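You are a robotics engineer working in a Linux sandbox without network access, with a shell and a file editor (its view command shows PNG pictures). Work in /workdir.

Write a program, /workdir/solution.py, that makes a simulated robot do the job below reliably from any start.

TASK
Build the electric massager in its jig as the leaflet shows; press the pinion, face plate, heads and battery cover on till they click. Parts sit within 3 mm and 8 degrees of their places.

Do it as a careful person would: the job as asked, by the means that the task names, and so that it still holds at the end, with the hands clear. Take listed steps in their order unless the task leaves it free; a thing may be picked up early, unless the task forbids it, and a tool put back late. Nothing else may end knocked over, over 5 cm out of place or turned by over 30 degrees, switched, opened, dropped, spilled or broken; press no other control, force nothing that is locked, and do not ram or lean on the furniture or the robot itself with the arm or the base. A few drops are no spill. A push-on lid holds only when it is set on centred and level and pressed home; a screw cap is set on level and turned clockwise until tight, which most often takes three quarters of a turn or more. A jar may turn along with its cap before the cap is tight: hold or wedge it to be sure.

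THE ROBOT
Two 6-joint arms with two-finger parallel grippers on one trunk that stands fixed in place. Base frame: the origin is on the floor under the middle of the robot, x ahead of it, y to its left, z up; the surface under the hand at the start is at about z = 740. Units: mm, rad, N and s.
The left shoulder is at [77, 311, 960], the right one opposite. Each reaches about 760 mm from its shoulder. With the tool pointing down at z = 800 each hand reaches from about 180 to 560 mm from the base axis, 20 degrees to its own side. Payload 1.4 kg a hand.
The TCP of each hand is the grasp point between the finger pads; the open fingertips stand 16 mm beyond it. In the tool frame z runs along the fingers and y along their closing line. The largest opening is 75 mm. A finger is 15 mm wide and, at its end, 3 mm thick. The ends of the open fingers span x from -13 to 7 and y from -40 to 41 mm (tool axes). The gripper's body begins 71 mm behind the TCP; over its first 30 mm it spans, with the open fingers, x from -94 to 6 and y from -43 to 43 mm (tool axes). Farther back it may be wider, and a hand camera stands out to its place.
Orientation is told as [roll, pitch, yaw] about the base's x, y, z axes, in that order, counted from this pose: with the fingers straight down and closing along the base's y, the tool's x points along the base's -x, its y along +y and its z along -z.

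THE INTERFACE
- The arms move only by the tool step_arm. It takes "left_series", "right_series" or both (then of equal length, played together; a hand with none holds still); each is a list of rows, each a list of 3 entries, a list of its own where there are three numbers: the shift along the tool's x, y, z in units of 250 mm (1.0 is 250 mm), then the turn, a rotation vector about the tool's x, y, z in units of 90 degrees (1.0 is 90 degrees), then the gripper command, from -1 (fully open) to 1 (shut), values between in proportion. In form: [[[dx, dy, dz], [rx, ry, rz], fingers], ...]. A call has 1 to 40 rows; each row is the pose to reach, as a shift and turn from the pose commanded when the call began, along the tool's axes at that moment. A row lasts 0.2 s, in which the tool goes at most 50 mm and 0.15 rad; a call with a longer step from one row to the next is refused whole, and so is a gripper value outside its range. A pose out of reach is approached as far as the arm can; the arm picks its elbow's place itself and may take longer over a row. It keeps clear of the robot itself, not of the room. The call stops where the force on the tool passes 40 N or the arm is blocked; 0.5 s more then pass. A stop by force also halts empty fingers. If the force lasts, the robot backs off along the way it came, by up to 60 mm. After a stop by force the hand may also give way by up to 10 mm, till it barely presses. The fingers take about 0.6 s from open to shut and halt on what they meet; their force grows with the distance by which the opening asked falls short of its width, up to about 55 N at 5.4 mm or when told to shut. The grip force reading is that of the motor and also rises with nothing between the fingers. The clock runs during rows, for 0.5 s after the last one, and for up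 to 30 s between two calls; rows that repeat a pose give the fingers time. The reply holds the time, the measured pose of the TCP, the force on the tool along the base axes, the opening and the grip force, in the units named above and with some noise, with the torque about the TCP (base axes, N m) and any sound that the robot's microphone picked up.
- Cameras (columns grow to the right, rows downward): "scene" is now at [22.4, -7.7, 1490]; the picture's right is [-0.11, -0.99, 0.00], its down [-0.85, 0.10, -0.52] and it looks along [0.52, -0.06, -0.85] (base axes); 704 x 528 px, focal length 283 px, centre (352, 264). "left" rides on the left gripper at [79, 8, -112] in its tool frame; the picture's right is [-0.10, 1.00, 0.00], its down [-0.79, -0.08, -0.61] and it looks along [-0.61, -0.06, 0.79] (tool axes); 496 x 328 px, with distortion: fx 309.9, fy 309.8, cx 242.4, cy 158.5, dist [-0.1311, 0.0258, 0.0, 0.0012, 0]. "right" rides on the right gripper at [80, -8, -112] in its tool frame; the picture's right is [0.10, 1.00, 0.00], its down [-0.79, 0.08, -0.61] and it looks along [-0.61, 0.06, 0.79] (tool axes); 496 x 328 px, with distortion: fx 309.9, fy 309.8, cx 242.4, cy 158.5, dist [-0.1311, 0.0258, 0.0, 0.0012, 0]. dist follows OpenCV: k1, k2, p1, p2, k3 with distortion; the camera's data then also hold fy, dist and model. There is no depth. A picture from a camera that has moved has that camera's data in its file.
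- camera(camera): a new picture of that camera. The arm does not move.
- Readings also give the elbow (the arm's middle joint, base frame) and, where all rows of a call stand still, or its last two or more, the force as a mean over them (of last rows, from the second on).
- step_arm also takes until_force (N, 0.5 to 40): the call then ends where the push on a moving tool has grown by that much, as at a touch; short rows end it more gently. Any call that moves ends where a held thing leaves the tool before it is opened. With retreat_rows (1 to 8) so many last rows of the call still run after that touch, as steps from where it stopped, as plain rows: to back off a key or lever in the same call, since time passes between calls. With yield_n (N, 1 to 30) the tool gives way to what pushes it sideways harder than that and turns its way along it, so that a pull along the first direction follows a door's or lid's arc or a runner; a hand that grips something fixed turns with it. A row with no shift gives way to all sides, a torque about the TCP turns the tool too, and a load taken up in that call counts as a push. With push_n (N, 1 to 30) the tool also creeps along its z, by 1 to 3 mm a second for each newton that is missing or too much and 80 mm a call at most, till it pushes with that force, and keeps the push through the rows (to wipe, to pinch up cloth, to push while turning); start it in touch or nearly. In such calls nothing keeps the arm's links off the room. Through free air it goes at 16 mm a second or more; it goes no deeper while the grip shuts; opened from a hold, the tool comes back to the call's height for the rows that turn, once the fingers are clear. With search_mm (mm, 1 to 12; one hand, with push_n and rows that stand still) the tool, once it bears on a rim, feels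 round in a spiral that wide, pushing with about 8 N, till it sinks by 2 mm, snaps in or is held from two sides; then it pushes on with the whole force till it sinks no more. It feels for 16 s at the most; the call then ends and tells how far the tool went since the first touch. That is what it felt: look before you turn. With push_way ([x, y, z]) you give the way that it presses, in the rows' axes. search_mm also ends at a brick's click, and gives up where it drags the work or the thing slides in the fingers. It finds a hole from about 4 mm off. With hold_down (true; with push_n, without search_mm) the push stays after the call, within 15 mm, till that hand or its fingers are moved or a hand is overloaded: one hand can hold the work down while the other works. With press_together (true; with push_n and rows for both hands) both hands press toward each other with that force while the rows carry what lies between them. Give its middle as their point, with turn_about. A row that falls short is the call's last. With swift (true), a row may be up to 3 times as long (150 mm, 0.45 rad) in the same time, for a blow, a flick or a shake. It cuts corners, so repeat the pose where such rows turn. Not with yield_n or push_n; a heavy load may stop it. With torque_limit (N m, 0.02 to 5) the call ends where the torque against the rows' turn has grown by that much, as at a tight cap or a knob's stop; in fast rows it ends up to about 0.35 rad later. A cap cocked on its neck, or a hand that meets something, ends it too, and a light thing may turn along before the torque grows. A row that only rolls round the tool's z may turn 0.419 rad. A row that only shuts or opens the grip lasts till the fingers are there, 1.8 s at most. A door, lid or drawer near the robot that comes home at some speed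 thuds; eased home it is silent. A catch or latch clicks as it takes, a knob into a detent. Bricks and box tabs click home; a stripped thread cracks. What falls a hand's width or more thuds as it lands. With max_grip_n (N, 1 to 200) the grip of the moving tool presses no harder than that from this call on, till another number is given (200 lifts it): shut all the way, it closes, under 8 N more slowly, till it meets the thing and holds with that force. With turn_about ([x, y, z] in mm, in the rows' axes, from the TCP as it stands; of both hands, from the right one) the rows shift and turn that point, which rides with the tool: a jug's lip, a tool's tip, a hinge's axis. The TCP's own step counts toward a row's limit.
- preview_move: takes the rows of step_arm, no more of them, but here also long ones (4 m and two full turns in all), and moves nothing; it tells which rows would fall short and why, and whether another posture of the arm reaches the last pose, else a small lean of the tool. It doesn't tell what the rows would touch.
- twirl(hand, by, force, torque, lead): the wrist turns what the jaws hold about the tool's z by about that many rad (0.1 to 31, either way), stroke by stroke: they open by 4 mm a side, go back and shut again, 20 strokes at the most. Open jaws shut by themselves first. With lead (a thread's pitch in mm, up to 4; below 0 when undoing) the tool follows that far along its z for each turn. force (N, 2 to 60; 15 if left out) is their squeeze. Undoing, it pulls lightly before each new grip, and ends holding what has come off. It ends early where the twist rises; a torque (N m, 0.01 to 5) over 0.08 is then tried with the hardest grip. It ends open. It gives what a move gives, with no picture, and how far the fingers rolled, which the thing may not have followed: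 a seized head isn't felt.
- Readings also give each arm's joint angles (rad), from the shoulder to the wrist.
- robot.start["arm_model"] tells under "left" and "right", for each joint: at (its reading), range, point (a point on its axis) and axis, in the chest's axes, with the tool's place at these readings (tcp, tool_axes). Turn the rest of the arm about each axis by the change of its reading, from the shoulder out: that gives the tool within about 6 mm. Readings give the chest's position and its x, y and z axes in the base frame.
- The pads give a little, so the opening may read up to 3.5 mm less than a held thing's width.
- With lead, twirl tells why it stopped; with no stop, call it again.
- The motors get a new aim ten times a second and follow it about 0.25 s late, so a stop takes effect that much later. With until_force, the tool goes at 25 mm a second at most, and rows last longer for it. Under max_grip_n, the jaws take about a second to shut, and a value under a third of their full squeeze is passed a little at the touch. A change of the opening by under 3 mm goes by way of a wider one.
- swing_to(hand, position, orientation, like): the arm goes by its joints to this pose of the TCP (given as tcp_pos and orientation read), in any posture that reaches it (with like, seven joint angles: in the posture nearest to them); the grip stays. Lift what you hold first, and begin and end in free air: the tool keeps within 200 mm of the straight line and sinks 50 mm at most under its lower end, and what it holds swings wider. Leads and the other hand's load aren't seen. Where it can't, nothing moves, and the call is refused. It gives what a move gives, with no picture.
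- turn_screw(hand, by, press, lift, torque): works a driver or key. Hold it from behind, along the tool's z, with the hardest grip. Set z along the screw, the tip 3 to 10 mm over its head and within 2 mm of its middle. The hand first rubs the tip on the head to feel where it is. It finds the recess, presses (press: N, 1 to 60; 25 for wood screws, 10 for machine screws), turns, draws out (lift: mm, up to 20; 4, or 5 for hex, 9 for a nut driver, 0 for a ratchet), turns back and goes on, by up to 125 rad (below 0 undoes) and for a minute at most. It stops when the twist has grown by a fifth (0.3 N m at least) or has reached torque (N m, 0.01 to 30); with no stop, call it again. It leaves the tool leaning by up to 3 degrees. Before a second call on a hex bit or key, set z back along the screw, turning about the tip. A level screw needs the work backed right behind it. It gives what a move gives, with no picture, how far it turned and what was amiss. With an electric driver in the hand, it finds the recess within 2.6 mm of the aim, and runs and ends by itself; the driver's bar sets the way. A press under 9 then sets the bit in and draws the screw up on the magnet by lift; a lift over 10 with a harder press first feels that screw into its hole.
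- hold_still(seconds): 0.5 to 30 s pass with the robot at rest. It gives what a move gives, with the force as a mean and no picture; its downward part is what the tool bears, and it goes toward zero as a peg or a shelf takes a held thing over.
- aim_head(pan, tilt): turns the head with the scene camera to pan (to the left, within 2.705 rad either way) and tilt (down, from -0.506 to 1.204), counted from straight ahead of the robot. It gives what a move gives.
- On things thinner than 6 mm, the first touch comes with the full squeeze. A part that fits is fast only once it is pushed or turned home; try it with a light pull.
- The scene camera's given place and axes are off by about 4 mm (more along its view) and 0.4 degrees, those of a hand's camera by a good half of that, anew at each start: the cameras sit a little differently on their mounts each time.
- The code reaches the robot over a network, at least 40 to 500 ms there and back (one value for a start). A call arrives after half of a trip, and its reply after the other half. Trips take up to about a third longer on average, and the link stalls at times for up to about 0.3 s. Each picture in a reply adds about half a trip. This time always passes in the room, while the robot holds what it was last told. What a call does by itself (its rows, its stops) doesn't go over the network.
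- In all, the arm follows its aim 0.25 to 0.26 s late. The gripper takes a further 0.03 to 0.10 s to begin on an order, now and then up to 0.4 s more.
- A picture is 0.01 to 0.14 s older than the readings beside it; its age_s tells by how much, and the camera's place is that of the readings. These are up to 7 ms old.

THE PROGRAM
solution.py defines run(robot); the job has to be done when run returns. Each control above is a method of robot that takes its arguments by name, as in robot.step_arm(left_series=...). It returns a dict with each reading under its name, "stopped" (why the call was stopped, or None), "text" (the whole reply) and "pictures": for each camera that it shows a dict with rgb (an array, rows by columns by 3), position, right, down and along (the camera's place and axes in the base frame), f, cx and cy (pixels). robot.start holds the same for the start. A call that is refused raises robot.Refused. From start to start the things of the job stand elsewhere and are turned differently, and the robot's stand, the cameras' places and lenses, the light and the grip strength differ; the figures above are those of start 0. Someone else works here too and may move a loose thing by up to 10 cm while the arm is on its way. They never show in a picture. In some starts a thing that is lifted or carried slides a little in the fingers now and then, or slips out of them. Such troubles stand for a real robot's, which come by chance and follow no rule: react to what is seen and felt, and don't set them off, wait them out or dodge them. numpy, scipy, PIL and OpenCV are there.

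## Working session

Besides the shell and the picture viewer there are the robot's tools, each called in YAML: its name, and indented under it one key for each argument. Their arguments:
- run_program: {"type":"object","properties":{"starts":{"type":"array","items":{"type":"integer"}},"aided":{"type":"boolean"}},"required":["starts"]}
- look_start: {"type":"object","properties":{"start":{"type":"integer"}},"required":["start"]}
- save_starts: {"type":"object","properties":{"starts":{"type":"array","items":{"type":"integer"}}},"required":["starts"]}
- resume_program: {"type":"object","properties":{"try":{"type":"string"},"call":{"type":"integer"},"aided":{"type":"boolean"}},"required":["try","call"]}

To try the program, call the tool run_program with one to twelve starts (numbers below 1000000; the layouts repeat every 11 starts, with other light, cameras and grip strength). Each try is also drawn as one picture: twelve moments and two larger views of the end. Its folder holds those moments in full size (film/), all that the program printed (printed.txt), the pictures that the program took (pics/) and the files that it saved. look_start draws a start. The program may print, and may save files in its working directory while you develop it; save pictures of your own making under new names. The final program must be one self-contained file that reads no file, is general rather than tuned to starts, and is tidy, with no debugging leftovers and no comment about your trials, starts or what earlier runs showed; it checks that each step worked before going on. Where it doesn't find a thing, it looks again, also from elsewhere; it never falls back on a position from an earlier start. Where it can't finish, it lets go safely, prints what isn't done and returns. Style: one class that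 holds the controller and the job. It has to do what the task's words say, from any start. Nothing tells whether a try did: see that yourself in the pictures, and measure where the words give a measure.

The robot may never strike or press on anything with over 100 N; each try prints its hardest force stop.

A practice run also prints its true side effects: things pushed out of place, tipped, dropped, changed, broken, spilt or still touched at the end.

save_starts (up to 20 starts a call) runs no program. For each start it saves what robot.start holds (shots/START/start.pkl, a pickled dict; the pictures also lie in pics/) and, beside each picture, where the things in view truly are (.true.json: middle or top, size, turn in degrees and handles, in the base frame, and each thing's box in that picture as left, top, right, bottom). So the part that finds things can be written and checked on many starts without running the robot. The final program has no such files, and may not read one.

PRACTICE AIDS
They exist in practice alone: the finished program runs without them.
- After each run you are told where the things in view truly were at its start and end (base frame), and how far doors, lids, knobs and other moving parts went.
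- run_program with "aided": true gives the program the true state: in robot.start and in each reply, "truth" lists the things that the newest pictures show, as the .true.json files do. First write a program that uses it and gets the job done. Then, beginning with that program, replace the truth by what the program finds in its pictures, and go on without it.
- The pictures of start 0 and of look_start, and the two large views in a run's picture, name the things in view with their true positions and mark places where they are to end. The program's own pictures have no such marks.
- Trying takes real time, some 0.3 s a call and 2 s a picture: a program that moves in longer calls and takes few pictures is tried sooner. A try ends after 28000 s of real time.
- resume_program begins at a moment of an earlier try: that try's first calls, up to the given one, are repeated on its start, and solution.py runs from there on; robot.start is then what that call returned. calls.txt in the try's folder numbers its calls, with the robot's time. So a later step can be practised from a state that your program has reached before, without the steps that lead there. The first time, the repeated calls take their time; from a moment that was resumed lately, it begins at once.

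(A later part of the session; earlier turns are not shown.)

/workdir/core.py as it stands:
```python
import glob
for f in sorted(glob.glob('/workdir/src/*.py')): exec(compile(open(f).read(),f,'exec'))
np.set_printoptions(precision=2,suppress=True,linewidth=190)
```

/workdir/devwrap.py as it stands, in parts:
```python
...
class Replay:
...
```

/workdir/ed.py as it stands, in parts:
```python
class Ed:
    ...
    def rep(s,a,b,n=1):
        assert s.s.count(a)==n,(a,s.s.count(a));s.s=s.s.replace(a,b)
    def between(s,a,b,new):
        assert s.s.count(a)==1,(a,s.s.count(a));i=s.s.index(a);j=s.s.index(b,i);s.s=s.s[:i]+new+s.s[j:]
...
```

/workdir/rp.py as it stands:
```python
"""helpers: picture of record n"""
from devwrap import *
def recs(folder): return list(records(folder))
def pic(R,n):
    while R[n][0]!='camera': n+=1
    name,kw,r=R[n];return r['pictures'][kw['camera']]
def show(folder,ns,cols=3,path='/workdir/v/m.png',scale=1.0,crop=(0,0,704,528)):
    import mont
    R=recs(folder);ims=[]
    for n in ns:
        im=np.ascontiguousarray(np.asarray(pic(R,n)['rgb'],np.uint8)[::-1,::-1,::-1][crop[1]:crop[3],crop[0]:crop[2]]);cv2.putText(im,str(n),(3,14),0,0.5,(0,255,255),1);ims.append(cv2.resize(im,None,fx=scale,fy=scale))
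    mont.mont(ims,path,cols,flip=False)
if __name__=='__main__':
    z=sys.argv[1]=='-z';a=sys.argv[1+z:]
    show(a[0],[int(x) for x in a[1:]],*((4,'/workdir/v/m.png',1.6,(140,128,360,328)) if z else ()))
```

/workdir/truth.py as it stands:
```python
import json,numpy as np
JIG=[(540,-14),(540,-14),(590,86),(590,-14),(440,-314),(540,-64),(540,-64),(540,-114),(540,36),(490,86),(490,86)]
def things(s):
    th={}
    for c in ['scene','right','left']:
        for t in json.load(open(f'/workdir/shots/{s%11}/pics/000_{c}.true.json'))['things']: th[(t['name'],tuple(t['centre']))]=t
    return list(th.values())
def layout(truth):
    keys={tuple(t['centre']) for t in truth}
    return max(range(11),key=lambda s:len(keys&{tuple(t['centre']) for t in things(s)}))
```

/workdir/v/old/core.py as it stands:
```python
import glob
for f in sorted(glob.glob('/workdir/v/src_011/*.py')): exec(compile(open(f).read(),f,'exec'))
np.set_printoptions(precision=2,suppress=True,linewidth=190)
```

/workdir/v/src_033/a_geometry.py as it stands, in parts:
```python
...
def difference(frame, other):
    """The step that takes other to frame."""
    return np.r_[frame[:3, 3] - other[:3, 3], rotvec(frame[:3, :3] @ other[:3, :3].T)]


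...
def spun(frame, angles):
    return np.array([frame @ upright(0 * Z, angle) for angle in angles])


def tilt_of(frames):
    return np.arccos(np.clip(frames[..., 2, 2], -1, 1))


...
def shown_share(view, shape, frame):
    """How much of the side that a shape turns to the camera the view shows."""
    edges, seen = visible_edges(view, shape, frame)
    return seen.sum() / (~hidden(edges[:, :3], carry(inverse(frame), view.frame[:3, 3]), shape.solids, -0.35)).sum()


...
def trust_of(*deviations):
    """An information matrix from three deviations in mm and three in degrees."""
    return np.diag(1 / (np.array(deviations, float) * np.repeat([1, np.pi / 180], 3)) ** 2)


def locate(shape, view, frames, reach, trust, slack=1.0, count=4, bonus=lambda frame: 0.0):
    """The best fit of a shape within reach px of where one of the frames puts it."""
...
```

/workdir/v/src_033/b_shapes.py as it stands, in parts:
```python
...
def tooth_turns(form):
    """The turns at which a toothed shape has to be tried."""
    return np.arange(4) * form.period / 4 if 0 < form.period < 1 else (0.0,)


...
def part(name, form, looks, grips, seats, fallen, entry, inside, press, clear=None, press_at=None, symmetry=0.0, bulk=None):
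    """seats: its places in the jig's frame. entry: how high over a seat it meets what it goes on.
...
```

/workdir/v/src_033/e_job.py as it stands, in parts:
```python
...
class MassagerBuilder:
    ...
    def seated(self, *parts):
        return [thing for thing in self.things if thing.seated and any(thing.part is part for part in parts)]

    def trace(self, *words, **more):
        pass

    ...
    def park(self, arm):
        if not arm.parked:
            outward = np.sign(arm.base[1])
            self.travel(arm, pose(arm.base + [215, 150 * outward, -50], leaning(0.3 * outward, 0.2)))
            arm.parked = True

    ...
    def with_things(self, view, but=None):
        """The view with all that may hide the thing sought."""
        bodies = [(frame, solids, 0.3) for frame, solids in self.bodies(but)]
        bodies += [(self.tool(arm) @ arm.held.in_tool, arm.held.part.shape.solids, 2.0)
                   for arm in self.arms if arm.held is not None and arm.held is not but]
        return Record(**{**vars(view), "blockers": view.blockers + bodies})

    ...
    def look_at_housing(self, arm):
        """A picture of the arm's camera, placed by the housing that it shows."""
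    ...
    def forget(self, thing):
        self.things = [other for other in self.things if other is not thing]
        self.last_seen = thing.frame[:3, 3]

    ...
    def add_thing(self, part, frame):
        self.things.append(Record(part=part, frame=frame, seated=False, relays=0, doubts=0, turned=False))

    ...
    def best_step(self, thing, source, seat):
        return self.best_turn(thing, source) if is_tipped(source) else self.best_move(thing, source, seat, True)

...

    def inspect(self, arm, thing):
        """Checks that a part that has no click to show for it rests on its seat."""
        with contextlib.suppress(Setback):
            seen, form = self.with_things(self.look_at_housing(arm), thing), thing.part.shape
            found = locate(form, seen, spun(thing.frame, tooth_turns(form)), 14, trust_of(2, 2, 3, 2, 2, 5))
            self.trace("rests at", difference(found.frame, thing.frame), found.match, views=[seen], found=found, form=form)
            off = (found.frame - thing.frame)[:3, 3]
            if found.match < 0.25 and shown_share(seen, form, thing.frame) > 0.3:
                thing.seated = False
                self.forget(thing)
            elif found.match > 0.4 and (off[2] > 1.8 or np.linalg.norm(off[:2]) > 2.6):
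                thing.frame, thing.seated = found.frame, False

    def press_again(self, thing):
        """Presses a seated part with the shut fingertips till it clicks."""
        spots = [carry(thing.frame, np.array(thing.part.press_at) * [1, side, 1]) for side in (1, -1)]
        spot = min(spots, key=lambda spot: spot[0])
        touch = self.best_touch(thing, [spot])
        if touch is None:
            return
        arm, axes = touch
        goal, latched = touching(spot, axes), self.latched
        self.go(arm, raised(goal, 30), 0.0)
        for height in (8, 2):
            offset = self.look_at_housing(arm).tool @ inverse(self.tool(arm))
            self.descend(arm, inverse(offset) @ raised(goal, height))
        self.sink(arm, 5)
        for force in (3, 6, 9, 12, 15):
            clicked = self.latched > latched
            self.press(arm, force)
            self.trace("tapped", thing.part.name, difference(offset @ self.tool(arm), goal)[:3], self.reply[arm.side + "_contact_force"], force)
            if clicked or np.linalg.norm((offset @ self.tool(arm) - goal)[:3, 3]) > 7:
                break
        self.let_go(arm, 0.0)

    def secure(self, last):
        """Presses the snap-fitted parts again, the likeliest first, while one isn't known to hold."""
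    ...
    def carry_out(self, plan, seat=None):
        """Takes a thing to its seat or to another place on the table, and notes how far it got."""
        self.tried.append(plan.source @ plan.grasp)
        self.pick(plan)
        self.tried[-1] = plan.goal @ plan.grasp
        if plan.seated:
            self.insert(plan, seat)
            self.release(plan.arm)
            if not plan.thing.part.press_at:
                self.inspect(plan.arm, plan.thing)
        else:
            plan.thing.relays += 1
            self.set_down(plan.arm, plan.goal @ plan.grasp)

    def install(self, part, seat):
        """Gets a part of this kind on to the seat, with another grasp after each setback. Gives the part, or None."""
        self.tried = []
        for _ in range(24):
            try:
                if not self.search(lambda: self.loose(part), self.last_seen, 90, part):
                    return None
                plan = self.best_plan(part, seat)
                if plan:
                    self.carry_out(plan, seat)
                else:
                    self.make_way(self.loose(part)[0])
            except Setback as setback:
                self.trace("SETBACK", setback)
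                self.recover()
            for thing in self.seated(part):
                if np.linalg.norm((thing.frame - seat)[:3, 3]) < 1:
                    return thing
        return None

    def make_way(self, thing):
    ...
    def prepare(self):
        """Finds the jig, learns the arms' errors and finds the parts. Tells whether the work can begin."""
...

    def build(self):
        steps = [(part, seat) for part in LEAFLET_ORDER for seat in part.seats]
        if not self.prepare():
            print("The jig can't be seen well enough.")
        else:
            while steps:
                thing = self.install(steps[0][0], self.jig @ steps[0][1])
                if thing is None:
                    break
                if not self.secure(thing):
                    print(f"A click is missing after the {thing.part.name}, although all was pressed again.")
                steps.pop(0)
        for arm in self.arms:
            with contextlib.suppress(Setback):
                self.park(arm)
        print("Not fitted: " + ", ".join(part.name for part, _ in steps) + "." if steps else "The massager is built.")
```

```bash
cd /workdir; python3 rp.py -z 033_start98 251 253 260 296 2>&1 | tail -3; ls runs/033_start98 | head -20
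```

```text
    with open(folder+'/rec.pkl','rb') as f:
         ~~~~^^^^^^^^^^^^^^^^^^^^^^^^
FileNotFoundError: [Errno 2] No such file or directory: '033_start98/rec.pkl'
calls.txt
film
film.png
ov
pics
printed.txt
rec.pkl
solution.py
trace.txt
```

```bash
cd /workdir; python3 rp.py -z runs/033_start98 251 253 260 296 2>&1 | tail -3
```

```text
(no output)
```

View /workdir/v/m.png

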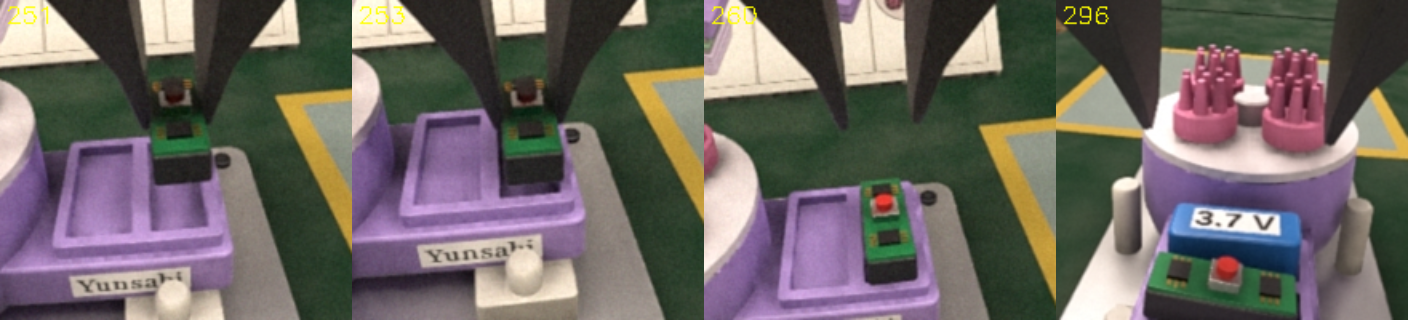

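```bash
cd /workdir; cat an23.py; python3 an23.py 'runs/02[0-9]_*' | tail -40; python3 an23.py 'runs/03[0-9]_*' | tail -40
```

```text
import sys,glob,re,numpy as np
np.set_printoptions(precision=2,suppress=True,linewidth=190)
rows={}
for pat in sys.argv[1:]:
  for d in sorted(glob.glob(pat)):
    try: L=open(d+'/trace.txt').read().split('\n')
    except: continue
    part=None;last=None
    for l in L:
        m=re.search(r'PLAN (.*?) (True|False)',l)
        if m: part=m[1]
        m=re.search(r'(lowered|urged|home|pressed) \[(.*?)\]',l)
        if m: last=[float(x) for x in m[2].split()]
        m=re.search(r'rests at \[(.*)\] (\S+)',l)
        if m: rows.setdefault(part,[]).append((d[5:],l.split()[0],np.array([float(x) for x in m[1].split()]+[float(m[2])]+last)))
for p,r in rows.items():
    a=np.array([x[2] for x in r]);med=np.median(a,0);sd=1.48*np.median(np.abs(a-med),0)
    print(p,len(a),'\n med',med,'\n sd ',sd)
    for x in r:
        z=np.abs(x[2]-med)/np.maximum(sd,[.3,.3,.3,.3,.3,.4,.1,1,1,.3])
        if p in('gear','motor'): z[5]=0
        if z.max()>3.6: print('   ',x[0],x[1],x[2])
motor 35 
 med [ 0.34 -0.34 -0.17  0.06  0.27  0.    0.55 -0.37  0.21 -0.79] 
 sd  [0.3  0.31 0.27 0.89 0.33 0.01 0.07 0.61 0.7  0.61]
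    021_start1005 104 [ 0.34 -0.05  1.   -1.8   0.03 -0.02  0.69 -0.75  0.93 -0.49]
    023_start64 70 [-0.62  0.14  0.99 -2.    0.    0.01  0.73 -0.26  0.68 -1.1 ]
gear 136 
 med [ 0.52 -0.36 -0.16 -0.01 -0.05  0.45  0.79  0.03  0.24 -1.4 ] 
 sd  [0.32 0.41 0.32 0.16 0.24 0.66 0.06 0.52 0.61 0.7 ]
    021_start52 159 [ 0.53 -1.9  -0.46  0.48 -0.18  0.6   0.74  1.1   0.44 -1.6 ]
switch 33 
 med [ 0.38  0.16  0.47 -0.15 -0.19 -0.13  0.7   0.27  0.09 -0.68] 
 sd  [0.5  0.28 0.37 0.34 0.27 0.65 0.04 0.89 0.64 1.21]
    026_start72 284 [-2.8   0.25  2.5   0.34  2.8  -5.    0.54 -1.1  -1.2   1.4 ]
battery 33 
 med [-0.07 -0.01  0.36  0.05  0.    0.13  0.77 -0.11 -0.92 -0.35] 
 sd  [0.34 0.36 0.36 0.53 0.25 0.27 0.06 1.2  1.6  0.84]
    021_start1003 424 [ 1.2   0.13  0.    0.23 -0.28  0.45  0.83 -1.1   1.3  -0.86]
    023_start57 359 [ 1.5  -0.25 -0.14  0.14 -0.55  0.88  0.8  -0.11  0.39 -0.47]
motor 24 
 med [ 0.3  -0.33 -0.09  0.21  0.4   0.    0.59 -0.46  0.3  -0.61] 
 sd  [0.33 0.38 0.26 0.73 0.36 0.01 0.1  0.7  0.64 0.92]
gear 96 
 med [ 0.59 -0.31 -0.21  0.01 -0.01  0.51  0.81  0.11  0.18 -1.4 ] 
 sd  [0.35 0.33 0.35 0.17 0.24 0.7  0.05 0.63 0.61 0.59]
    032_start85 155 [ 0.93 -1.5  -0.19  0.11  0.67 15.7   0.7   1.2  -1.3  -1.  ]
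    033_start89 168 [-0.09 -0.01  0.15  0.27 -0.03  0.2   0.71 -3.1   0.17  1.6 ]
    033_start95 124 [ 0.76  0.68 -0.48  0.01  0.09  1.2   0.82  0.26  0.97  0.85]
switch 24 
 med [ 0.39  0.06  0.41 -0.03 -0.34  0.29  0.73  0.17  0.04 -0.81] 
 sd  [0.36 0.16 0.16 0.34 0.33 0.7  0.05 1.01 0.79 1.1 ]
    033_start98 260 [ 1.1  -0.1   0.35 -0.59  3.8   1.8   0.69  0.6   1.1   1.7 ]
battery 24 
 med [ 0.11 -0.03  0.44 -0.1   0.05  0.32  0.8  -0.27 -0.43 -0.17] 
 sd  [0.41 0.43 0.32 0.78 0.2  0.25 0.07 1.14 1.   1.07]
```

```bash
cd /workdir; sed -n 1,400p src/b_shapes.py | grep -nE "SWITCH|BATTERY|COVER|HOUSING" | head -40; sed -n '/^SWITCH/,/^LEAFLET_ORDER/p' src/b_shapes.py
```

```text
159:BASE, HOUSING, JIG = jig_shapes()
338:SWITCH = part("switch", switch_shape(),
343:BATTERY = part("battery", battery_shape(),
350:COVER = part("battery cover", cover_shape(),
355:LEAFLET_ORDER = [MOTOR, PINION, GEAR, PLATE, HEAD, SWITCH, BATTERY, COVER]
356:PLAINEST_FIRST = [COVER, PLATE, HEAD, BATTERY, GEAR, SWITCH, PINION, MOTOR]
SWITCH = part("switch", switch_shape(),
              mark(17, (0, 2.5), (0.35, 2.5), (-0.6, 0.15), share=0.35),
              [grip(16, 6.5, np.pi / 2), grip(42, 6.5, 0.0)], [upright((0, -89.15, 38), np.pi / 2)],
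              falls(6, [90], 35, looks=GREY),
              entry=5, inside=2.5, press=(6.5, 4), symmetry=np.pi)
BATTERY = part("battery", battery_shape(),
               mark(14, (0, 21), (-2.5, -0.25), (0.08, 1.2), share=0.1,
                    badge=(rectangle(-4, 4, -12, 12, 18.15, 0),
                           np.vstack([line((-5, y, 17.6), (5, y, 17.6), Y) for y in (-17.5, 17.5)]))),
               [grip(18, 11, np.pi / 2, leeway=2.0, risk=1.0), grip(42, 11, 0.0, leeway=2.0)],
               [upright((0, -66.1, 38), np.pi / 2)], falls(9, [90, 180], 28, (0.0, np.pi / 2)),
               entry=5, inside=2.5, press=(6.5, 4), symmetry=np.pi)
COVER = part("battery cover", cover_shape(),
             mark(20.8, (8, 27), (0.06, 0.42), (0.03, 0.55), 80, badge=(ring(3, 22.1), ring(14, 20.8)), pale=True),
             [grip(54, 14, np.pi / 2, (1.0, -12.0, -20.0), 2.0), grip(56, 14, 0.0, (1.0, -12.0, -20.0), 2.0)],
             [upright((0, -77.15, 38), np.pi / 2)], falls(10.4, [90, 180], 40, (0.0, np.pi / 2)),
             entry=5, inside=3, press=(7.5, 22), clear=22, press_at=(0, 14, 20.8), symmetry=np.pi)
LEAFLET_ORDER = [MOTOR, PINION, GEAR, PLATE, HEAD, SWITCH, BATTERY, COVER]
```

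```bash
cd /workdir; cat devwrap.py stub.sh
```

```text
import re,core,pickle,time,os,traceback,sys
from core import *
import truth as T
KIND={'nylon gear':GEAR,'switch module':SWITCH,'battery pack':BATTERY,'small motor':MOTOR,'brass pinion':PINION,'massage head':HEAD,'battery cover':COVER,'face plate':PLATE}
class Recorder:
    def __init__(s,robot):
        s.robot=robot;s.start=robot.start;s.Refused=robot.Refused;s.f=open('rec.pkl','wb');s.n=0;pickle.dump(('start',{},robot.start),s.f)
    def __getattr__(s,name):
        def call(**kw):
            r=getattr(s.robot,name)(**kw);s.n+=1;s.last=r;pickle.dump((name,kw,r),s.f);s.f.flush();return r
        return call
def records(folder):
    with open(folder+'/rec.pkl','rb') as f:
        while True:
            try: yield pickle.load(f)
            except EOFError: return
class Done(Exception): pass
class Replay:
    def __init__(s,folder):
        s.it=records(folder);s.start=next(s.it)[2];s.n=0;s.Refused=RuntimeError
    def __getattr__(s,name):
        def call(**kw):
            try: n,k,r=next(s.it)
            except StopIteration: raise Done('end of record')
            s.n+=1
            if n!=name or k.get('camera')!=kw.get('camera'): raise Done(f'diverged at {s.n}: {name} vs {n}')
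            return r
        return call
def fmt(w):
    if isinstance(w,np.ndarray) and w.shape==(6,): w=np.r_[w[:3],np.degrees(w[3:])]
    if isinstance(w,(np.ndarray,list,tuple)): return '['+' '.join(fmt(x) for x in (w.tolist() if isinstance(w,np.ndarray) else w))+']'
    if isinstance(w,(float,np.floating)): return f'{w:.2f}' if abs(w)<1 else f'{w:.1f}'
    return str(w)
def overlay(view,items,scale=3,size=420,pad=25):
    im=cv2.resize(view.rgb.astype(np.uint8)[...,::-1],None,fx=scale,fy=scale,interpolation=cv2.INTER_CUBIC);allp=[]
    for form,frame in items:
        e,seen=visible_edges(view,form,frame)
        allp.append(project(view,carry(frame,e[:,:3])));e=e[seen]
        if not len(e): continue
        px,al,ac=edges_in_picture(view,e,frame)
        off,w=nearest_edges(edge_profiles(view,px,al,ac,e[:,9],3),1.0)
        for p,o,ww in zip(px,off,w):
            col=(0,255,0) if abs(o)<0.6 and ww>0.3 else (0,0,255) if ww>0.3 else (255,128,0)
            cv2.circle(im,tuple(np.round(((p+.5)*scale-.5)*16).astype(int)),14,col,-1,cv2.LINE_AA,4)
    if pad is not None:
        p=allp[0];a=np.maximum((p.min(0)-pad)*scale,0).astype(int);b=np.maximum((p.max(0)+pad)*scale,a+9).astype(int)
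        if a[0]<im.shape[1]-5 and a[1]<im.shape[0]-5: im=im[a[1]:b[1],a[0]:b[0]]
    if view.rgb.shape[0]==328: im=im[::-1,::-1]
    k=size/max(im.shape[:2]);return cv2.resize(im,None,fx=k,fy=k,interpolation=cv2.INTER_AREA if k<1 else cv2.INTER_CUBIC)
class Dev(MassagerBuilder):
    out='.'
    def trace(s,*words,text=False,views=None,found=None,form=None,when=True):
        if not when: return
        if words[0]=='RECOVER':
            a=words[1];words=('RECOVER',a.held.part.name,a.gap,a.held.width,s.tool(a)[:3,3])
        extra=''
        if text: extra=' | '+' / '.join(l for l in s.reply['text'].split('\n') if not re.match(r'(left|right)_[a-z_ ]+:|time_s|chest|head pan|(left|right) joints allow',l))
        with open(s.out+'/trace.txt','a') as f: print(f"{s.robot.n:3d} t{s.reply['time_s']:.0f}",*map(fmt,words),extra,file=f)
        if views:
            os.makedirs(s.out+'/ov',exist_ok=True)
            for k,v in enumerate(views): cv2.imwrite(f'{s.out}/ov/{s.robot.n:03d}_{k}.jpg',overlay(v,[(form,found.frame)]+([(JIG,s.jig)] if form is not JIG else [])))
def go(robot,cls=Dev):
    t0=time.time();c0=time.process_time();r=Recorder(robot)
    try: cls(r).build()
    except Exception: print(traceback.format_exc()[-900:])
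    print('calls',r.n,'real %.0f cpu %.0f'%(time.time()-t0,time.process_time()-c0))
class SyncTest(Dev):
    def build(s):
        for arm in s.arms:
            s.park(arm);s.trace('parked',((arm.aim-arm.angles)*1000).tolist())
            for k in range(2):
                # a false belief about the aim, as after a stop
                arm.aim=arm.aim+np.array([0.01,-0.015,0.02,0.01,0,0.02]);arm.aim_known=False;arm.parked=False
                s.travel(arm,pose(arm.base+[330,0,-100],leaning(0.2,0.4)));s.trace('there',((arm.aim-arm.angles)*1000).tolist())
                s.park(arm);s.trace('parked',((arm.aim-arm.angles)*1000).tolist())
        print(open('trace.txt').read())
class Dropper(Dev):
    """drops each of the kinds once from the top of its climb"""
    done=()
    kinds=()
    def insert(s,plan,seat):
        arm,part=plan.arm,plan.thing.part
        if part.name not in s.done and part.name in s.kinds:
            s.done+=(part.name,)
            up=s.climb(arm,s.tool(arm));s.follow(arm,up)
            s.trace('DROP',part.name,s.tool(arm)[:3,3])
            arm.asked_gap=plan.hold.width+10
            held,arm.held=arm.held,None
            s.follow(arm,[pose([0,15,0])@up[-1]@pose(0*Z,turn(Y*0.25))],12.0)
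            held.frame=s.tool(arm)@held.in_tool;s.forget(held);s.dropped.add(part.name)
            raise Setback('dropped on purpose')
        super().insert(plan,seat)
class Scatter(Dev):
    """drops every part somewhere, then records views of them (aided: with the truth)"""
    def dump(s,view,tag):
        s.views.append(dict(n=s.robot.n,tag=tag,rgb=view.rgb.astype('uint8'),frame=view.frame,focal=view.focal,centre=view.centre,lens=view.lens,tool=view.tool,gap=view.gap,side=view.arm.side,
              other=(s.tool(s.other(view.arm)),s.other(view.arm).gap),jig=s.jig,leaflet=s.leaflet,things=[],truth=s.robot.last.get('truth')))
    def build(s):
        s.views=[];rng=np.random.default_rng(int(os.getcwd().split('start')[-1]));s.prepare();drops=[]
        for thing in list(s.things):
            try:
                s.measured={};s.tried=[]
                spots,free=s.free_spots(thing)
                far=np.min([np.linalg.norm((spots-d[1])[:,:2],axis=1) for d in drops]+[np.full(len(spots),100)],0)
                cost=np.abs(np.min([np.linalg.norm((spots-a.base)[:,:2],axis=1) for a in s.arms],0)-420)/3-np.minimum(free,60)-far+np.linalg.norm(spots-thing.frame[:3,3],axis=1)/8
                plan=s.best_move(thing,thing.frame,upright(spots[np.argmin(cost)],yaw_of(thing.frame)))
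                if not plan: continue
                s.pick(plan);arm=plan.arm;goal=raised(plan.goal@plan.grasp,115)
                tilts=[nudged(goal,np.r_[0,0,0,rng.normal(0,0.45,2),0]) for _ in range(12)]
                goal=next((t for t in tilts if ease_of(arm,t)>0.2),goal)
                s.travel(arm,goal);arm.held=None;s.set_gap(arm,plan.hold.width+12)
                drops.append((thing.part.name,plan.goal[:3,3],np.degrees(tilt_of(goal@thing.in_tool))));s.trace('DROP',*drops[-1]);s.forget(thing)
            except Setback as e: s.trace('SETBACK',e);s.recover()
        seen={}
        def stock(view,*a):
            s.dump(view,'far')
            for t in s.robot.last.get('truth') or []: seen[t['name'],round(t['centre'][0]/6),round(t['centre'][1]/6)]=t
        s.take_stock=stock;s.search(lambda:len(s.views)>=14,s.jig[:3,3]-[100,0,0],300)
        for t in seen.values():
            if t['name'] not in KIND: continue
            place=np.array([*t['centre'][:2],TABLE+8]);arm=s.nearest_arm(pose(place));heading=np.arctan2(*(place-arm.base)[1::-1])
            for lean,h,sw in ((0.7,45,rng.uniform(-0.6,0.6)),(0.4,45,rng.uniform(-0.9,0.9))):
                tool=pose(place+Z*(h+10),leaning(heading+sw,lean))
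                if ease_of(arm,tool)>0 and s.hand_room(arm,tool,40,None)>8:
                    with contextlib.suppress(Setback): s.go(arm,tool,{COVER.name:68,BATTERY.name:54}.get(KIND[t['name']].name,40));s.dump(s.look(arm),t['name'])
        for arm in s.arms: s.park(arm)
        pickle.dump(s.views,open('views.pkl','wb'));pickle.dump(drops,open('drops.pkl','wb'))
class GripTest(Dev):
    """grips the pinion at many depths"""
    cur=None
    def set_gap(s,arm,gap):
        if gap==0 and s.cur is not None:
            tool=s.tool(arm);f=s.cur.frame;ahead=unit(tool[:3,2]*[1,1,0]);d=carry(tool,FINGER_APEX)-f[:3,3]
            super().set_gap(arm,gap)
            s.trace('GRIP',np.degrees(np.pi-tilt_of(tool)),d@ahead,d@np.cross(Z,ahead),d[2],f[2,3]-TABLE,arm.gap)
        else: super().set_gap(arm,gap)
    def build(s):
        rng=np.random.default_rng(int(os.getcwd().split('start')[-1]));s.prepare()
        for k in range(22):
            try:
                if not s.search(lambda:s.loose(PINION),s.last_seen,90,PINION): break
                s.tried=[];s.cur=thing=s.loose(PINION)[0]
                PINION.grips=[grip(12,rng.uniform(3.3,7.8),aheads=(rng.uniform(0.5,6.5),),leeway=2.2)]
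                plan=s.best_plan(PINION,s.jig@PINION.seats[0])
                if not plan: continue
                if is_tipped(thing.frame): s.cur=None;s.carry_out(plan);continue
                s.pick(plan);arm=plan.arm;s.lift(arm);s.trace('LIFTED',arm.gap)
                s.descend(arm,raised(thing.taken_at,1));s.sink(arm,3)
                thing.frame=settled(thing.part,s.tool(arm)@thing.in_tool);s.let_go(arm,thing.width+PICK_PLAY)
            except Setback as e: s.trace('SETBACK',e);s.recover()
        for arm in s.arms: s.park(arm)
#!/bin/bash
# dev stub; starts 1000..9999 drop parts on purpose
cat > /workdir/solution.py <<'EOT'
import sys,os
sys.path.insert(0,'/workdir')
import devwrap
def run(robot):
    n=int(os.getcwd().split('start')[-1])
    if 1000<=n<10000:
        devwrap.Dropper.kinds=[('motor','gear','head','battery'),('pinion','gear','switch','battery cover'),('motor','pinion','head','battery cover'),('face plate','switch','battery','head')][n%4]
        devwrap.go(robot,devwrap.Dropper)
    else: devwrap.go(robot)
EOT
```

```bash
cd /workdir; cat > /tmp/e1.py <<'EOF'
from ed import Ed
with Ed('e_job.py') as e:
    e.rep('''            elif found.match > 0.4 and (off[2] > 1.8 or np.linalg.norm(off[:2]) > 2.6):
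''','''            elif found.match > 0.4 and (off[2] > 1.8 or np.linalg.norm(off[:2]) > 2.6 or tilt_of(found.frame) > 0.043):
''')
EOF
python3 /tmp/e1.py; grep -n "def tilt_of" -A4 src/a_geometry.py; grep -n "def is_tipped" -A4 src/*.py; grep -n "def lowest" -A5 src/*.py;  grep -n "def settled" -A12 src/*.py; grep -n "def squared_up" -A14 src/*.py; grep -n "def turned_like" -A10 src/*.py; sed -n '/^def grip/,/^SWITCH/p' src/b_shapes.py
```

```text
80:def tilt_of(frames):
81-    return np.arccos(np.clip(frames[..., 2, 2], -1, 1))
82-
83-
84-def unit(vectors):
src/b_shapes.py:359:def is_tipped(frame):
src/b_shapes.py-360-    return tilt_of(frame) > 0.7
src/b_shapes.py-361-
src/b_shapes.py-362-
src/b_shapes.py-363-def lowest(part, frame):
src/b_shapes.py:363:def lowest(part, frame):
src/b_shapes.py-364-    return carry(frame, part.outline)[:, 2].min()
src/b_shapes.py-365-
src/b_shapes.py-366-
src/b_shapes.py-367-def resting(part, place, heading, tilt, spin):
src/b_shapes.py-368-    """The frame of a part on the table with its waist over the place, spun about its own z
src/b_shapes.py:375:def settled(part, frame):
src/b_shapes.py-376-    """The frame at which a part comes to rest if it is let go on the table at this one."""
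src/b_shapes.py-377-    tilt, fallen = tilt_of(frame), part.fallen
src/b_shapes.py-378-    rest = min(fallen.tilts if tilt > fallen.rights_itself + 0.15 else (), key=lambda rest: abs(rest - tilt), default=0.0)
src/b_shapes.py-379-    rotation = turn(unit(np.cross(Z, frame[:3, 2])) * (rest - tilt)) @ frame[:3, :3]
src/b_shapes.py-380-    frame = pose(carry(frame, Z * fallen.waist) - fallen.waist * rotation[:, 2], rotation)
src/b_shapes.py-381-    return raised(frame, TABLE - (lowest(part, frame) if rest else frame[2, 3]))
src/b_shapes.py-382-
src/b_shapes.py-383-
src/b_shapes.py-384-def stances(part, frame):
src/b_shapes.py-385-    """The tilts and spins with which a fallen part is at this frame and can be gripped along its tilt's axis."""
src/b_shapes.py-386-    spins = np.arange(0, 6.2, np.pi / 2 if part.symmetry else np.pi / 6)
src/b_shapes.py-387-    if not part.symmetry and tilt_of(frame) < 2.6:
src/b_shapes.py:244:def squared_up(in_tool, hold):
src/b_shapes.py-245-    """A part's frame in the tool once the pads have closed on it, and so centred and turned it."""
src/b_shapes.py-246-    across = in_tool[1, :3] * [1, 1, 0]
src/b_shapes.py-247-    if hold.flat:
src/b_shapes.py-248-        across = np.round(across)
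src/b_shapes.py-249-    rotation = turn(np.cross(in_tool[:3, :3] @ unit(across), Y)) @ in_tool[:3, :3]
src/b_shapes.py-250-    middle = Z * (hold.low + 3)
src/b_shapes.py-251-    return pose(carry(in_tool, middle) * [1, 0, 1] - rotation @ middle, rotation)
src/b_shapes.py-252-
src/b_shapes.py-253-
src/b_shapes.py-254-def held_trust(tool, part, slack):
src/b_shapes.py-255-    """The information matrix of a held part's frame. It can slide only along the pads."""
src/b_shapes.py-256-    axes = block_diag(tool[:3, :3], tool[:3, :3])
src/b_shapes.py-257-    spread = axes @ np.linalg.inv(trust_of(1.2 * slack, 0.5, 1.2 * slack, 0.6, 0.9 * slack, 0.6)) @ axes.T
src/b_shapes.py-258-    spread[5, 5] += 0.0 if part.symmetry == np.pi else 0.01
src/a_geometry.py:65:def turned_like(frame, other, symmetry):
src/a_geometry.py-66-    """The frame turned about its z as near to the other as the symmetry (0 for any turn) allows."""
src/a_geometry.py-67-    twist = yaw_of(inverse(frame) @ other)
src/a_geometry.py-68-    return frame @ upright(0 * Z, twist - wrapped(twist, symmetry) if symmetry else twist)
src/a_geometry.py-69-
src/a_geometry.py-70-
src/a_geometry.py-71-def turn_between(frame, other, symmetry):
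src/a_geometry.py-72-    """By what angle two frames differ, but for the turns about z that the symmetry allows."""
src/a_geometry.py-73-    return np.linalg.norm(difference(turned_like(frame, other, symmetry), other)[3:])
src/a_geometry.py-74-
src/a_geometry.py-75-
def grip(width, low, yaw=None, aheads=(1.0,), leeway=1.3, risk=0.0):
    """A way to hold a standing part: its width there, the fingertips' height over its foot, the
    hand's yaw (modulo half a turn; None if any), how far past its middle the fingertips may be,
    how far off they may be, and how much it counts against this grip to seat the part with it."""
    ways = list(itertools.product(YAWS if yaw is None else (yaw, yaw + np.pi), LEANS, aheads))
    return Record(width=width, low=low, flat=yaw is not None, leeway=leeway, risk=risk,
                  frames=np.array([grasp_frame(low, *way) for way in ways]), costs=0.01 * np.abs(ways)[:, 2])


def falls(waist, tilts, rights_itself, spins=(0.0,), looks=None):
    """How a part may lie once it has fallen over: the height of its widest place, the tilts and the spins at
    which it comes to rest, the tilt from which it drops back on its foot, and its colours if they aren't
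    those of its mark."""
    return Record(waist=waist, tilts=np.radians(tilts), rights_itself=np.radians(rights_itself), spins=spins, looks=looks)


def part(name, form, looks, grips, seats, fallen, entry, inside, press, clear=None, press_at=None, symmetry=0.0, bulk=None):
    """seats: its places in the jig's frame. entry: how high over a seat it meets what it goes on.
    inside: the height under which it is surely on its way in. press: the height under which it may
    be pressed, and the most force. clear: the height over which it may move sideways. press_at: where
    a fingertip can press it, if it has to click. symmetry: the turn after which it fits again.
    bulk: solids for the hand to keep clear of."""
    outline = np.vstack([form.edges(200 * unit(np.array([a, b, z])))[:, :3] for a, b in SIGNS for z in (-1, 1)])
    return Record(name=name, shape=form, mark=looks, grips=grips, seats=seats, fallen=fallen, entry=entry, inside=inside,
                  press=press, clear=clear or entry, press_at=press_at, symmetry=symmetry, bulk=bulk or form.solids,
                  outline=outline[ConvexHull(outline).vertices], height=outline[:, 2].max(),
                  radius=np.linalg.norm(outline[:, :2], axis=1).max())


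CUP_MARK = mark(48, (0, 45), (0.04, 0.6), (0.1, 0.9), 50)
GREY = mark(0, None, (-0.06, 0.25), (-0.35, 0.15), 0)
MOTOR = part("motor", motor_shape(),
             mark(29.5, (5.5, 10), (-0.12, 0.25), (-0.35, 0.15), rim=11.5, badge=(ring(3.2, 30), ring(8, 29.5))),
             [grip(24, 23)], [upright((0, 0, 16.3))], falls(18, [90], 22, looks=GREY),
             entry=20.7, inside=15, press=(22, 4))
PINION = part("pinion", wheel_shape(12, 8.8, 9.95, 11.95, True),
              mark(6, (0, 8), (0.18, 0.7), (-2.5, -0.55), rim=9.4),
              [grip(12, 7.5)], [upright((0, 0, 47.2))], falls(2.4, [109, 180], 48),
              entry=8.5, inside=5, press=(3, 10), press_at=(0, 0, 12))
GEAR = part("gear", wheel_shape(22, 16.15, 17.5, 25.75, False),
            mark(4.8, (0, 15), (-0.08, 0.22), (-0.35, 0.05), 90, rim=16.8),
            [grip(12, 13, leeway=2.5)], [upright((x, y, 47.2)) for x, y in PINS], falls(2.4, [116, 180], 50),
            entry=16, inside=11.5, press=(17.5, 4))
PLATE = part("face plate", plate_shape(),
             mark(7.8, (0, 44), (-0.1, 0.18), (-0.2, 0.15), 105, rim=47),
             [grip(16, 9, leeway=1.8)], [upright((0, 0, 55.6))], falls(4, [], 0),
             entry=13.2, inside=10, press=(5, 14), press_at=(0, 0, 19), symmetry=np.pi / 2)
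HEAD = part("head", head_shape(),
            mark(11, (0, 11), (0.35, 1.1), (0.0, 0.45)),
            [grip(26, 2.5, aheads=(3.0,), leeway=1.6)], [upright((x, y, 65.5)) for x, y in PINS],
            falls(5, [103, 180], 40, (0.0, 0.3, 0.6)),
            entry=7.7, inside=5.2, press=(7.5, 18), press_at=(0, 0, 23), bulk=[cylinder(13, 0, 10), cylinder(11.5, 0, 24)])
SWITCH = part("switch", switch_shape(),
```

```bash
cd /workdir; cat > /tmp/e1.py <<'EOF'
from ed import Ed
with Ed('e_job.py') as e:
    e.between('''    def inspect(self, arm, thing):''','''    def press_again(self, thing):''','''    def inspect(self, thing, view, least_share=0.0):
        """Checks that a part that has no click to show for it rests flat on its seat, if the view shows enough of it."""
        seen, form = self.with_things(view, thing), thing.part.shape
        share = shown_share(seen, form, thing.frame)
        if share < least_share:
            return
        found = locate(form, seen, spun(thing.frame, tooth_turns(form)), 14, trust_of(2, 2, 3, 2, 2, 5))
        self.trace("rests at" if not least_share else "still at", difference(found.frame, thing.frame), found.match, share, views=[seen], found=found, form=form)
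        off = (found.frame - thing.frame)[:3, 3]
        askew = max(off[2] / 1.8, np.linalg.norm(off[:2]) / 2.6, tilt_of(found.frame) / 0.043)
        if found.match < 0.25 and share > 0.3:
            thing.seated = False
            self.forget(thing)
        elif found.match > 0.4 and askew > 1 + 0.3 * thing.reseats:
            thing.frame, thing.seated, thing.reseats = found.frame, False, thing.reseats + 1

''')
    e.rep('''relays=0, doubts=0, turned=False))''','''relays=0, doubts=0, reseats=0, turned=False))''')
    e.rep('''            if not plan.thing.part.press_at:
                self.inspect(plan.arm, plan.thing)
''','''            if not plan.thing.part.press_at:
                view = self.look_at_housing(plan.arm)
                self.inspect(plan.thing, view)
                for switch in self.seated(SWITCH) * (plan.thing.part is BATTERY):
                    self.inspect(switch, view, 0.6)
''')
    e.rep('''            for thing in self.seated(part):
                if np.linalg.norm((thing.frame - seat)[:3, 3]) < 1:
                    return thing
        return None
''','''            if self.on_seat(part, seat):
                break
        return self.on_seat(part, seat)
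''')
    e.rep('''    def trace(self, *words, **more):''','''    def on_seat(self, part, seat):
        return next((thing for thing in self.seated(part) if np.linalg.norm((thing.frame - seat)[:3, 3]) < 1), None)

    def steps_left(self):
        """The parts still to be fitted, each with its seat, in the leaflet's order."""
        steps = [(part, self.jig @ seat) for part in LEAFLET_ORDER for seat in part.seats]
        return [step for step in steps if not self.on_seat(*step)]

    def trace(self, *words, **more):''')
s=open('src/e_job.py').read()
i=s.index('    def build(self):')
print(s[i:])
EOF
python3 /tmp/e1.py; cat ed.py; cat rpl2.py
```

```text
    def build(self):
        steps = [(part, seat) for part in LEAFLET_ORDER for seat in part.seats]
        if not self.prepare():
            print("The jig can't be seen well enough.")
        else:
            while steps:
                thing = self.install(steps[0][0], self.jig @ steps[0][1])
                if thing is None:
                    break
                if not self.secure(thing):
                    print(f"A click is missing after the {thing.part.name}, although all was pressed again.")
                steps.pop(0)
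        for arm in self.arms:
            with contextlib.suppress(Setback):
                self.park(arm)
        print("Not fitted: " + ", ".join(part.name for part, _ in steps) + "." if steps else "The massager is built.")

class Ed:
    def __init__(s,p): s.p='/workdir/src/'+p;s.s=open(s.p).read()
    def rep(s,a,b,n=1):
        assert s.s.count(a)==n,(a,s.s.count(a));s.s=s.s.replace(a,b)
    def between(s,a,b,new):
        assert s.s.count(a)==1,(a,s.s.count(a));i=s.s.index(a);j=s.s.index(b,i);s.s=s.s[:i]+new+s.s[j:]
    def __enter__(s): return s
    def __exit__(s,t,*a):
        if t is None: open(s.p,'w').write(s.s)
"""replay a run (until it diverges) into a temp trace: python3 rpl2.py RUN OUT"""
import sys,os,shutil
from devwrap import *
out=sys.argv[2];shutil.rmtree(out,ignore_errors=True);os.makedirs(out)
class R(Dev): pass
R.out=out
try: R(Replay(sys.argv[1])).build()
except Done as e: print(e)
```

```bash
cd /workdir; cat > /tmp/e1.py <<'EOF'
from ed import Ed
with Ed('e_job.py') as e:
    e.rep('''                for switch in self.seated(SWITCH) * (plan.thing.part is BATTERY):
                    self.inspect(switch, view, 0.6)
''','''                if plan.thing.part is BATTERY:
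                    self.inspect(*self.seated(SWITCH), view, 0.6)
''')
    i=e.s.index('    def build(self):')
    j=e.s.index('The massager is built.")\n')+len('The massager is built.")\n')
    e.s=e.s[:i]+'''    def assemble(self):
        """Goes through the leaflet's steps, and back to any that has come undone. Gives what is amiss in the end."""
        faults = []
        for _ in range(20):
            steps = self.steps_left()
            thing = steps and self.install(*steps[0])
            if not thing:
                break
            if not self.secure(thing):
                faults.append(f"a click is missing after the {thing.part.name}")
        return faults + [f"a {part.name} isn't fitted" for part, _ in self.steps_left()]

    def build(self):
        faults = self.assemble() if self.prepare() else ["the jig can't be seen well enough, so nothing is fitted"]
        for arm in self.arms:
            with contextlib.suppress(Setback):
                self.park(arm)
        print("Not done: " + "; ".join(faults) + "." if faults else "The massager is built.")
'''+e.s[j:]
with Ed('e_job.py') as e:
    e.rep('''                if plan.thing.part is BATTERY:
                    self.inspect(*self.seated(SWITCH), view, 0.6)
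''','''                for switch in self.seated(SWITCH):
                    if switch is not plan.thing:
                        self.inspect(switch, view, 0.6)
''')
EOF
python3 /tmp/e1.py; tail -25 src/e_job.py
ls -d runs/033_* runs/032_* | xargs -P2 -I{} sh -c 'n=$(basename {}); OMP_NUM_THREADS=1 python3 rpl2.py {} /tmp/rp_$n > /tmp/rp_$n.log 2>&1' &
sleep 560; grep -H "still at" /tmp/rp_03*/trace.txt | cut -c1-150
```

```text
        if not self.find_jig() or not all(self.calibrate(arm) for arm in self.arms):
            return False
        self.search(lambda: all(len(self.loose(part)) >= len(part.seats) for part in LEAFLET_ORDER), self.jig[:3, 3], 400)
        self.trace("found", len(self.things), len(self.leaflet))
        self.lay_out()
        return True

    def assemble(self):
        """Goes through the leaflet's steps, and back to any that has come undone. Gives what is amiss in the end."""
        faults = []
        for _ in range(20):
            steps = self.steps_left()
            thing = steps and self.install(*steps[0])
            if not thing:
                break
            if not self.secure(thing):
                faults.append(f"a click is missing after the {thing.part.name}")
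        return faults + [f"a {part.name} isn't fitted" for part, _ in self.steps_left()]

    def build(self):
        faults = self.assemble() if self.prepare() else ["the jig can't be seen well enough, so nothing is fitted"]
        for arm in self.arms:
            with contextlib.suppress(Setback):
                self.park(arm)
        print("Not done: " + "; ".join(faults) + "." if faults else "The massager is built.")
/tmp/rp_032_start68/trace.txt:347 t869 still at [1.1 0.21 -0.02 0.53 -0.14 -0.02] 0.68 0.81 
/tmp/rp_032_start78/trace.txt:315 t799 still at [0.02 -0.36 0.92 -0.13 0.08 -0.19] 0.66 0.82 
/tmp/rp_032_start79/trace.txt:352 t796 still at [0.64 0.34 0.20 -0.04 -0.34 0.28] 0.78 0.81 
/tmp/rp_032_start81/trace.txt:318 t703 still at [0.11 -1.1 2.0 -0.31 0.22 -0.49] 0.60 0.85 
/tmp/rp_032_start83/trace.txt:308 t700 still at [0.39 -0.42 0.52 -0.62 0.31 1.0] 0.71 0.84 
/tmp/rp_032_start84/trace.txt:280 t627 still at [0.40 -0.37 0.54 -0.74 0.13 0.08] 0.69 0.84 
/tmp/rp_032_start85/trace.txt:343 t822 still at [-0.38 -0.47 0.75 -0.16 0.34 0.08] 0.70 0.82 
/tmp/rp_033_start87/trace.txt:301 t622 still at [0.24 -0.96 0.91 -0.07 0.30 0.03] 0.71 0.82 
/tmp/rp_033_start88/trace.txt:323 t740 still at [-0.40 -0.45 0.73 0.42 0.02 -0.73] 0.66 0.82 
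/tmp/rp_033_start89/trace.txt:329 t724 still at [0.27 -1.0 0.96 -0.02 0.40 -0.44] 0.71 0.72 
/tmp/rp_033_start90/trace.txt:352 t814 still at [0.65 0.16 0.41 0.49 -0.36 0.21] 0.76 0.81 
/tmp/rp_033_start91/trace.txt:323 t830 still at [-0.56 -0.06 0.40 0.73 0.13 -0.32] 0.75 0.65 
```

```bash
cd /workdir; pkill -f rpl2.py; pkill xargs; cat > /tmp/e1.py <<'EOF'
from ed import Ed
with Ed('e_job.py') as e:
    e.rep('''                view = self.look_at_housing(plan.arm)
                self.inspect(plan.thing, view)
                for switch in self.seated(SWITCH):
                    if switch is not plan.thing:
                        self.inspect(switch, view, 0.6)
''','''                self.inspect(plan.arm, plan.thing)
''')
    e.between('''    def inspect(self, thing, view, least_share=0.0):''','''    def press_again(self, thing):''','''    def inspect(self, arm, thing):
        """Checks that a part that has no click to show for it rests flat on its seat."""
        seen, form = self.with_things(self.look_at_housing(arm), thing), thing.part.shape
        found = locate(form, seen, spun(thing.frame, tooth_turns(form)), 14, trust_of(2, 2, 3, 2, 2, 5))
        self.trace("rests at", difference(found.frame, thing.frame), found.match, views=[seen], found=found, form=form)
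        off = (found.frame - thing.frame)[:3, 3]
        askew = max(off[2] / 1.8, np.linalg.norm(off[:2]) / 2.6, tilt_of(found.frame) / 0.043)
        if found.match < 0.25 and shown_share(seen, form, thing.frame) > 0.3:
            thing.seated = False
            self.forget(thing)
        elif found.match > 0.4 and askew > 1 + 0.3 * thing.reseats:
            thing.frame, thing.seated, thing.reseats = found.frame, False, thing.reseats + 1

''')
    e.rep('''"""Goes through the leaflet's steps, and back to any that has come undone. Gives what is amiss in the end."""
        faults = []
        for _ in range(20):
            steps = self.steps_left()
            thing = steps and self.install(*steps[0])
            if not thing:
                break
''','''"""Goes through the leaflet's steps. Gives what is amiss in the end."""
        faults = []
        for step in self.steps_left():
            thing = self.install(*step)
            if not thing:
                break
''')
EOF
python3 /tmp/e1.py
cat > treseat.py <<'EOF'
"""replay; at each inspection ask whether the part could be picked again"""
import sys,os,shutil
from devwrap import *
class R(MassagerBuilder):
    def inspect(s,arm,thing):
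        old=thing.frame;thing.seated=False;others=s.things
        s.things=[t for t in others if t is thing or t.part is not thing.part or t.seated]
        s.measured={};p=s.best_step(thing,thing.frame,old)
        print(sys.argv[1][5:],thing.part.name,p and (p.arm.side,p.hold.width,round(p.merit,2)),flush=True)
        s.things=others;thing.seated=True
try: R(Replay(sys.argv[1])).build()
except Done as e: print(e)
EOF
ls -d runs/033_start8[789] runs/033_start9[0-7] | timeout 570 xargs -P2 -I{} sh -c 'OMP_NUM_THREADS=1 python3 treseat.py {} 2>&1 | tr "\n" "|" | sed "s/033_start[0-9]* //2g"; echo'
```

```text
033_start87 motor ('left', 24, np.float64(1.8))|diverged at 63: step_arm vs camera|
033_start88 motor ('left', 24, np.float64(1.63))|diverged at 75: step_arm vs camera|
033_start90 motor ('left', 24, np.float64(1.02))|diverged at 66: step_arm vs camera|
033_start89 motor ('right', 24, np.float64(1.33))|diverged at 60: step_arm vs camera|
033_start91 motor None|diverged at 68: step_arm vs camera|
033_start92 motor ('right', 24, np.float64(1.82))|diverged at 91: step_arm vs camera|
033_start93 motor ('right', 24, np.float64(1.61))|diverged at 104: step_arm vs camera|
033_start94 motor ('right', 24, np.float64(1.66))|diverged at 79: step_arm vs camera|
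033_start96 motor ('left', 24, np.float64(1.45))|diverged at 66: step_arm vs camera|
033_start95 motor ('right', 24, np.float64(1.46))|diverged at 65: step_arm vs camera|
033_start97 motor ('left', 24, np.float64(1.82))|diverged at 65: step_arm vs camera|
```

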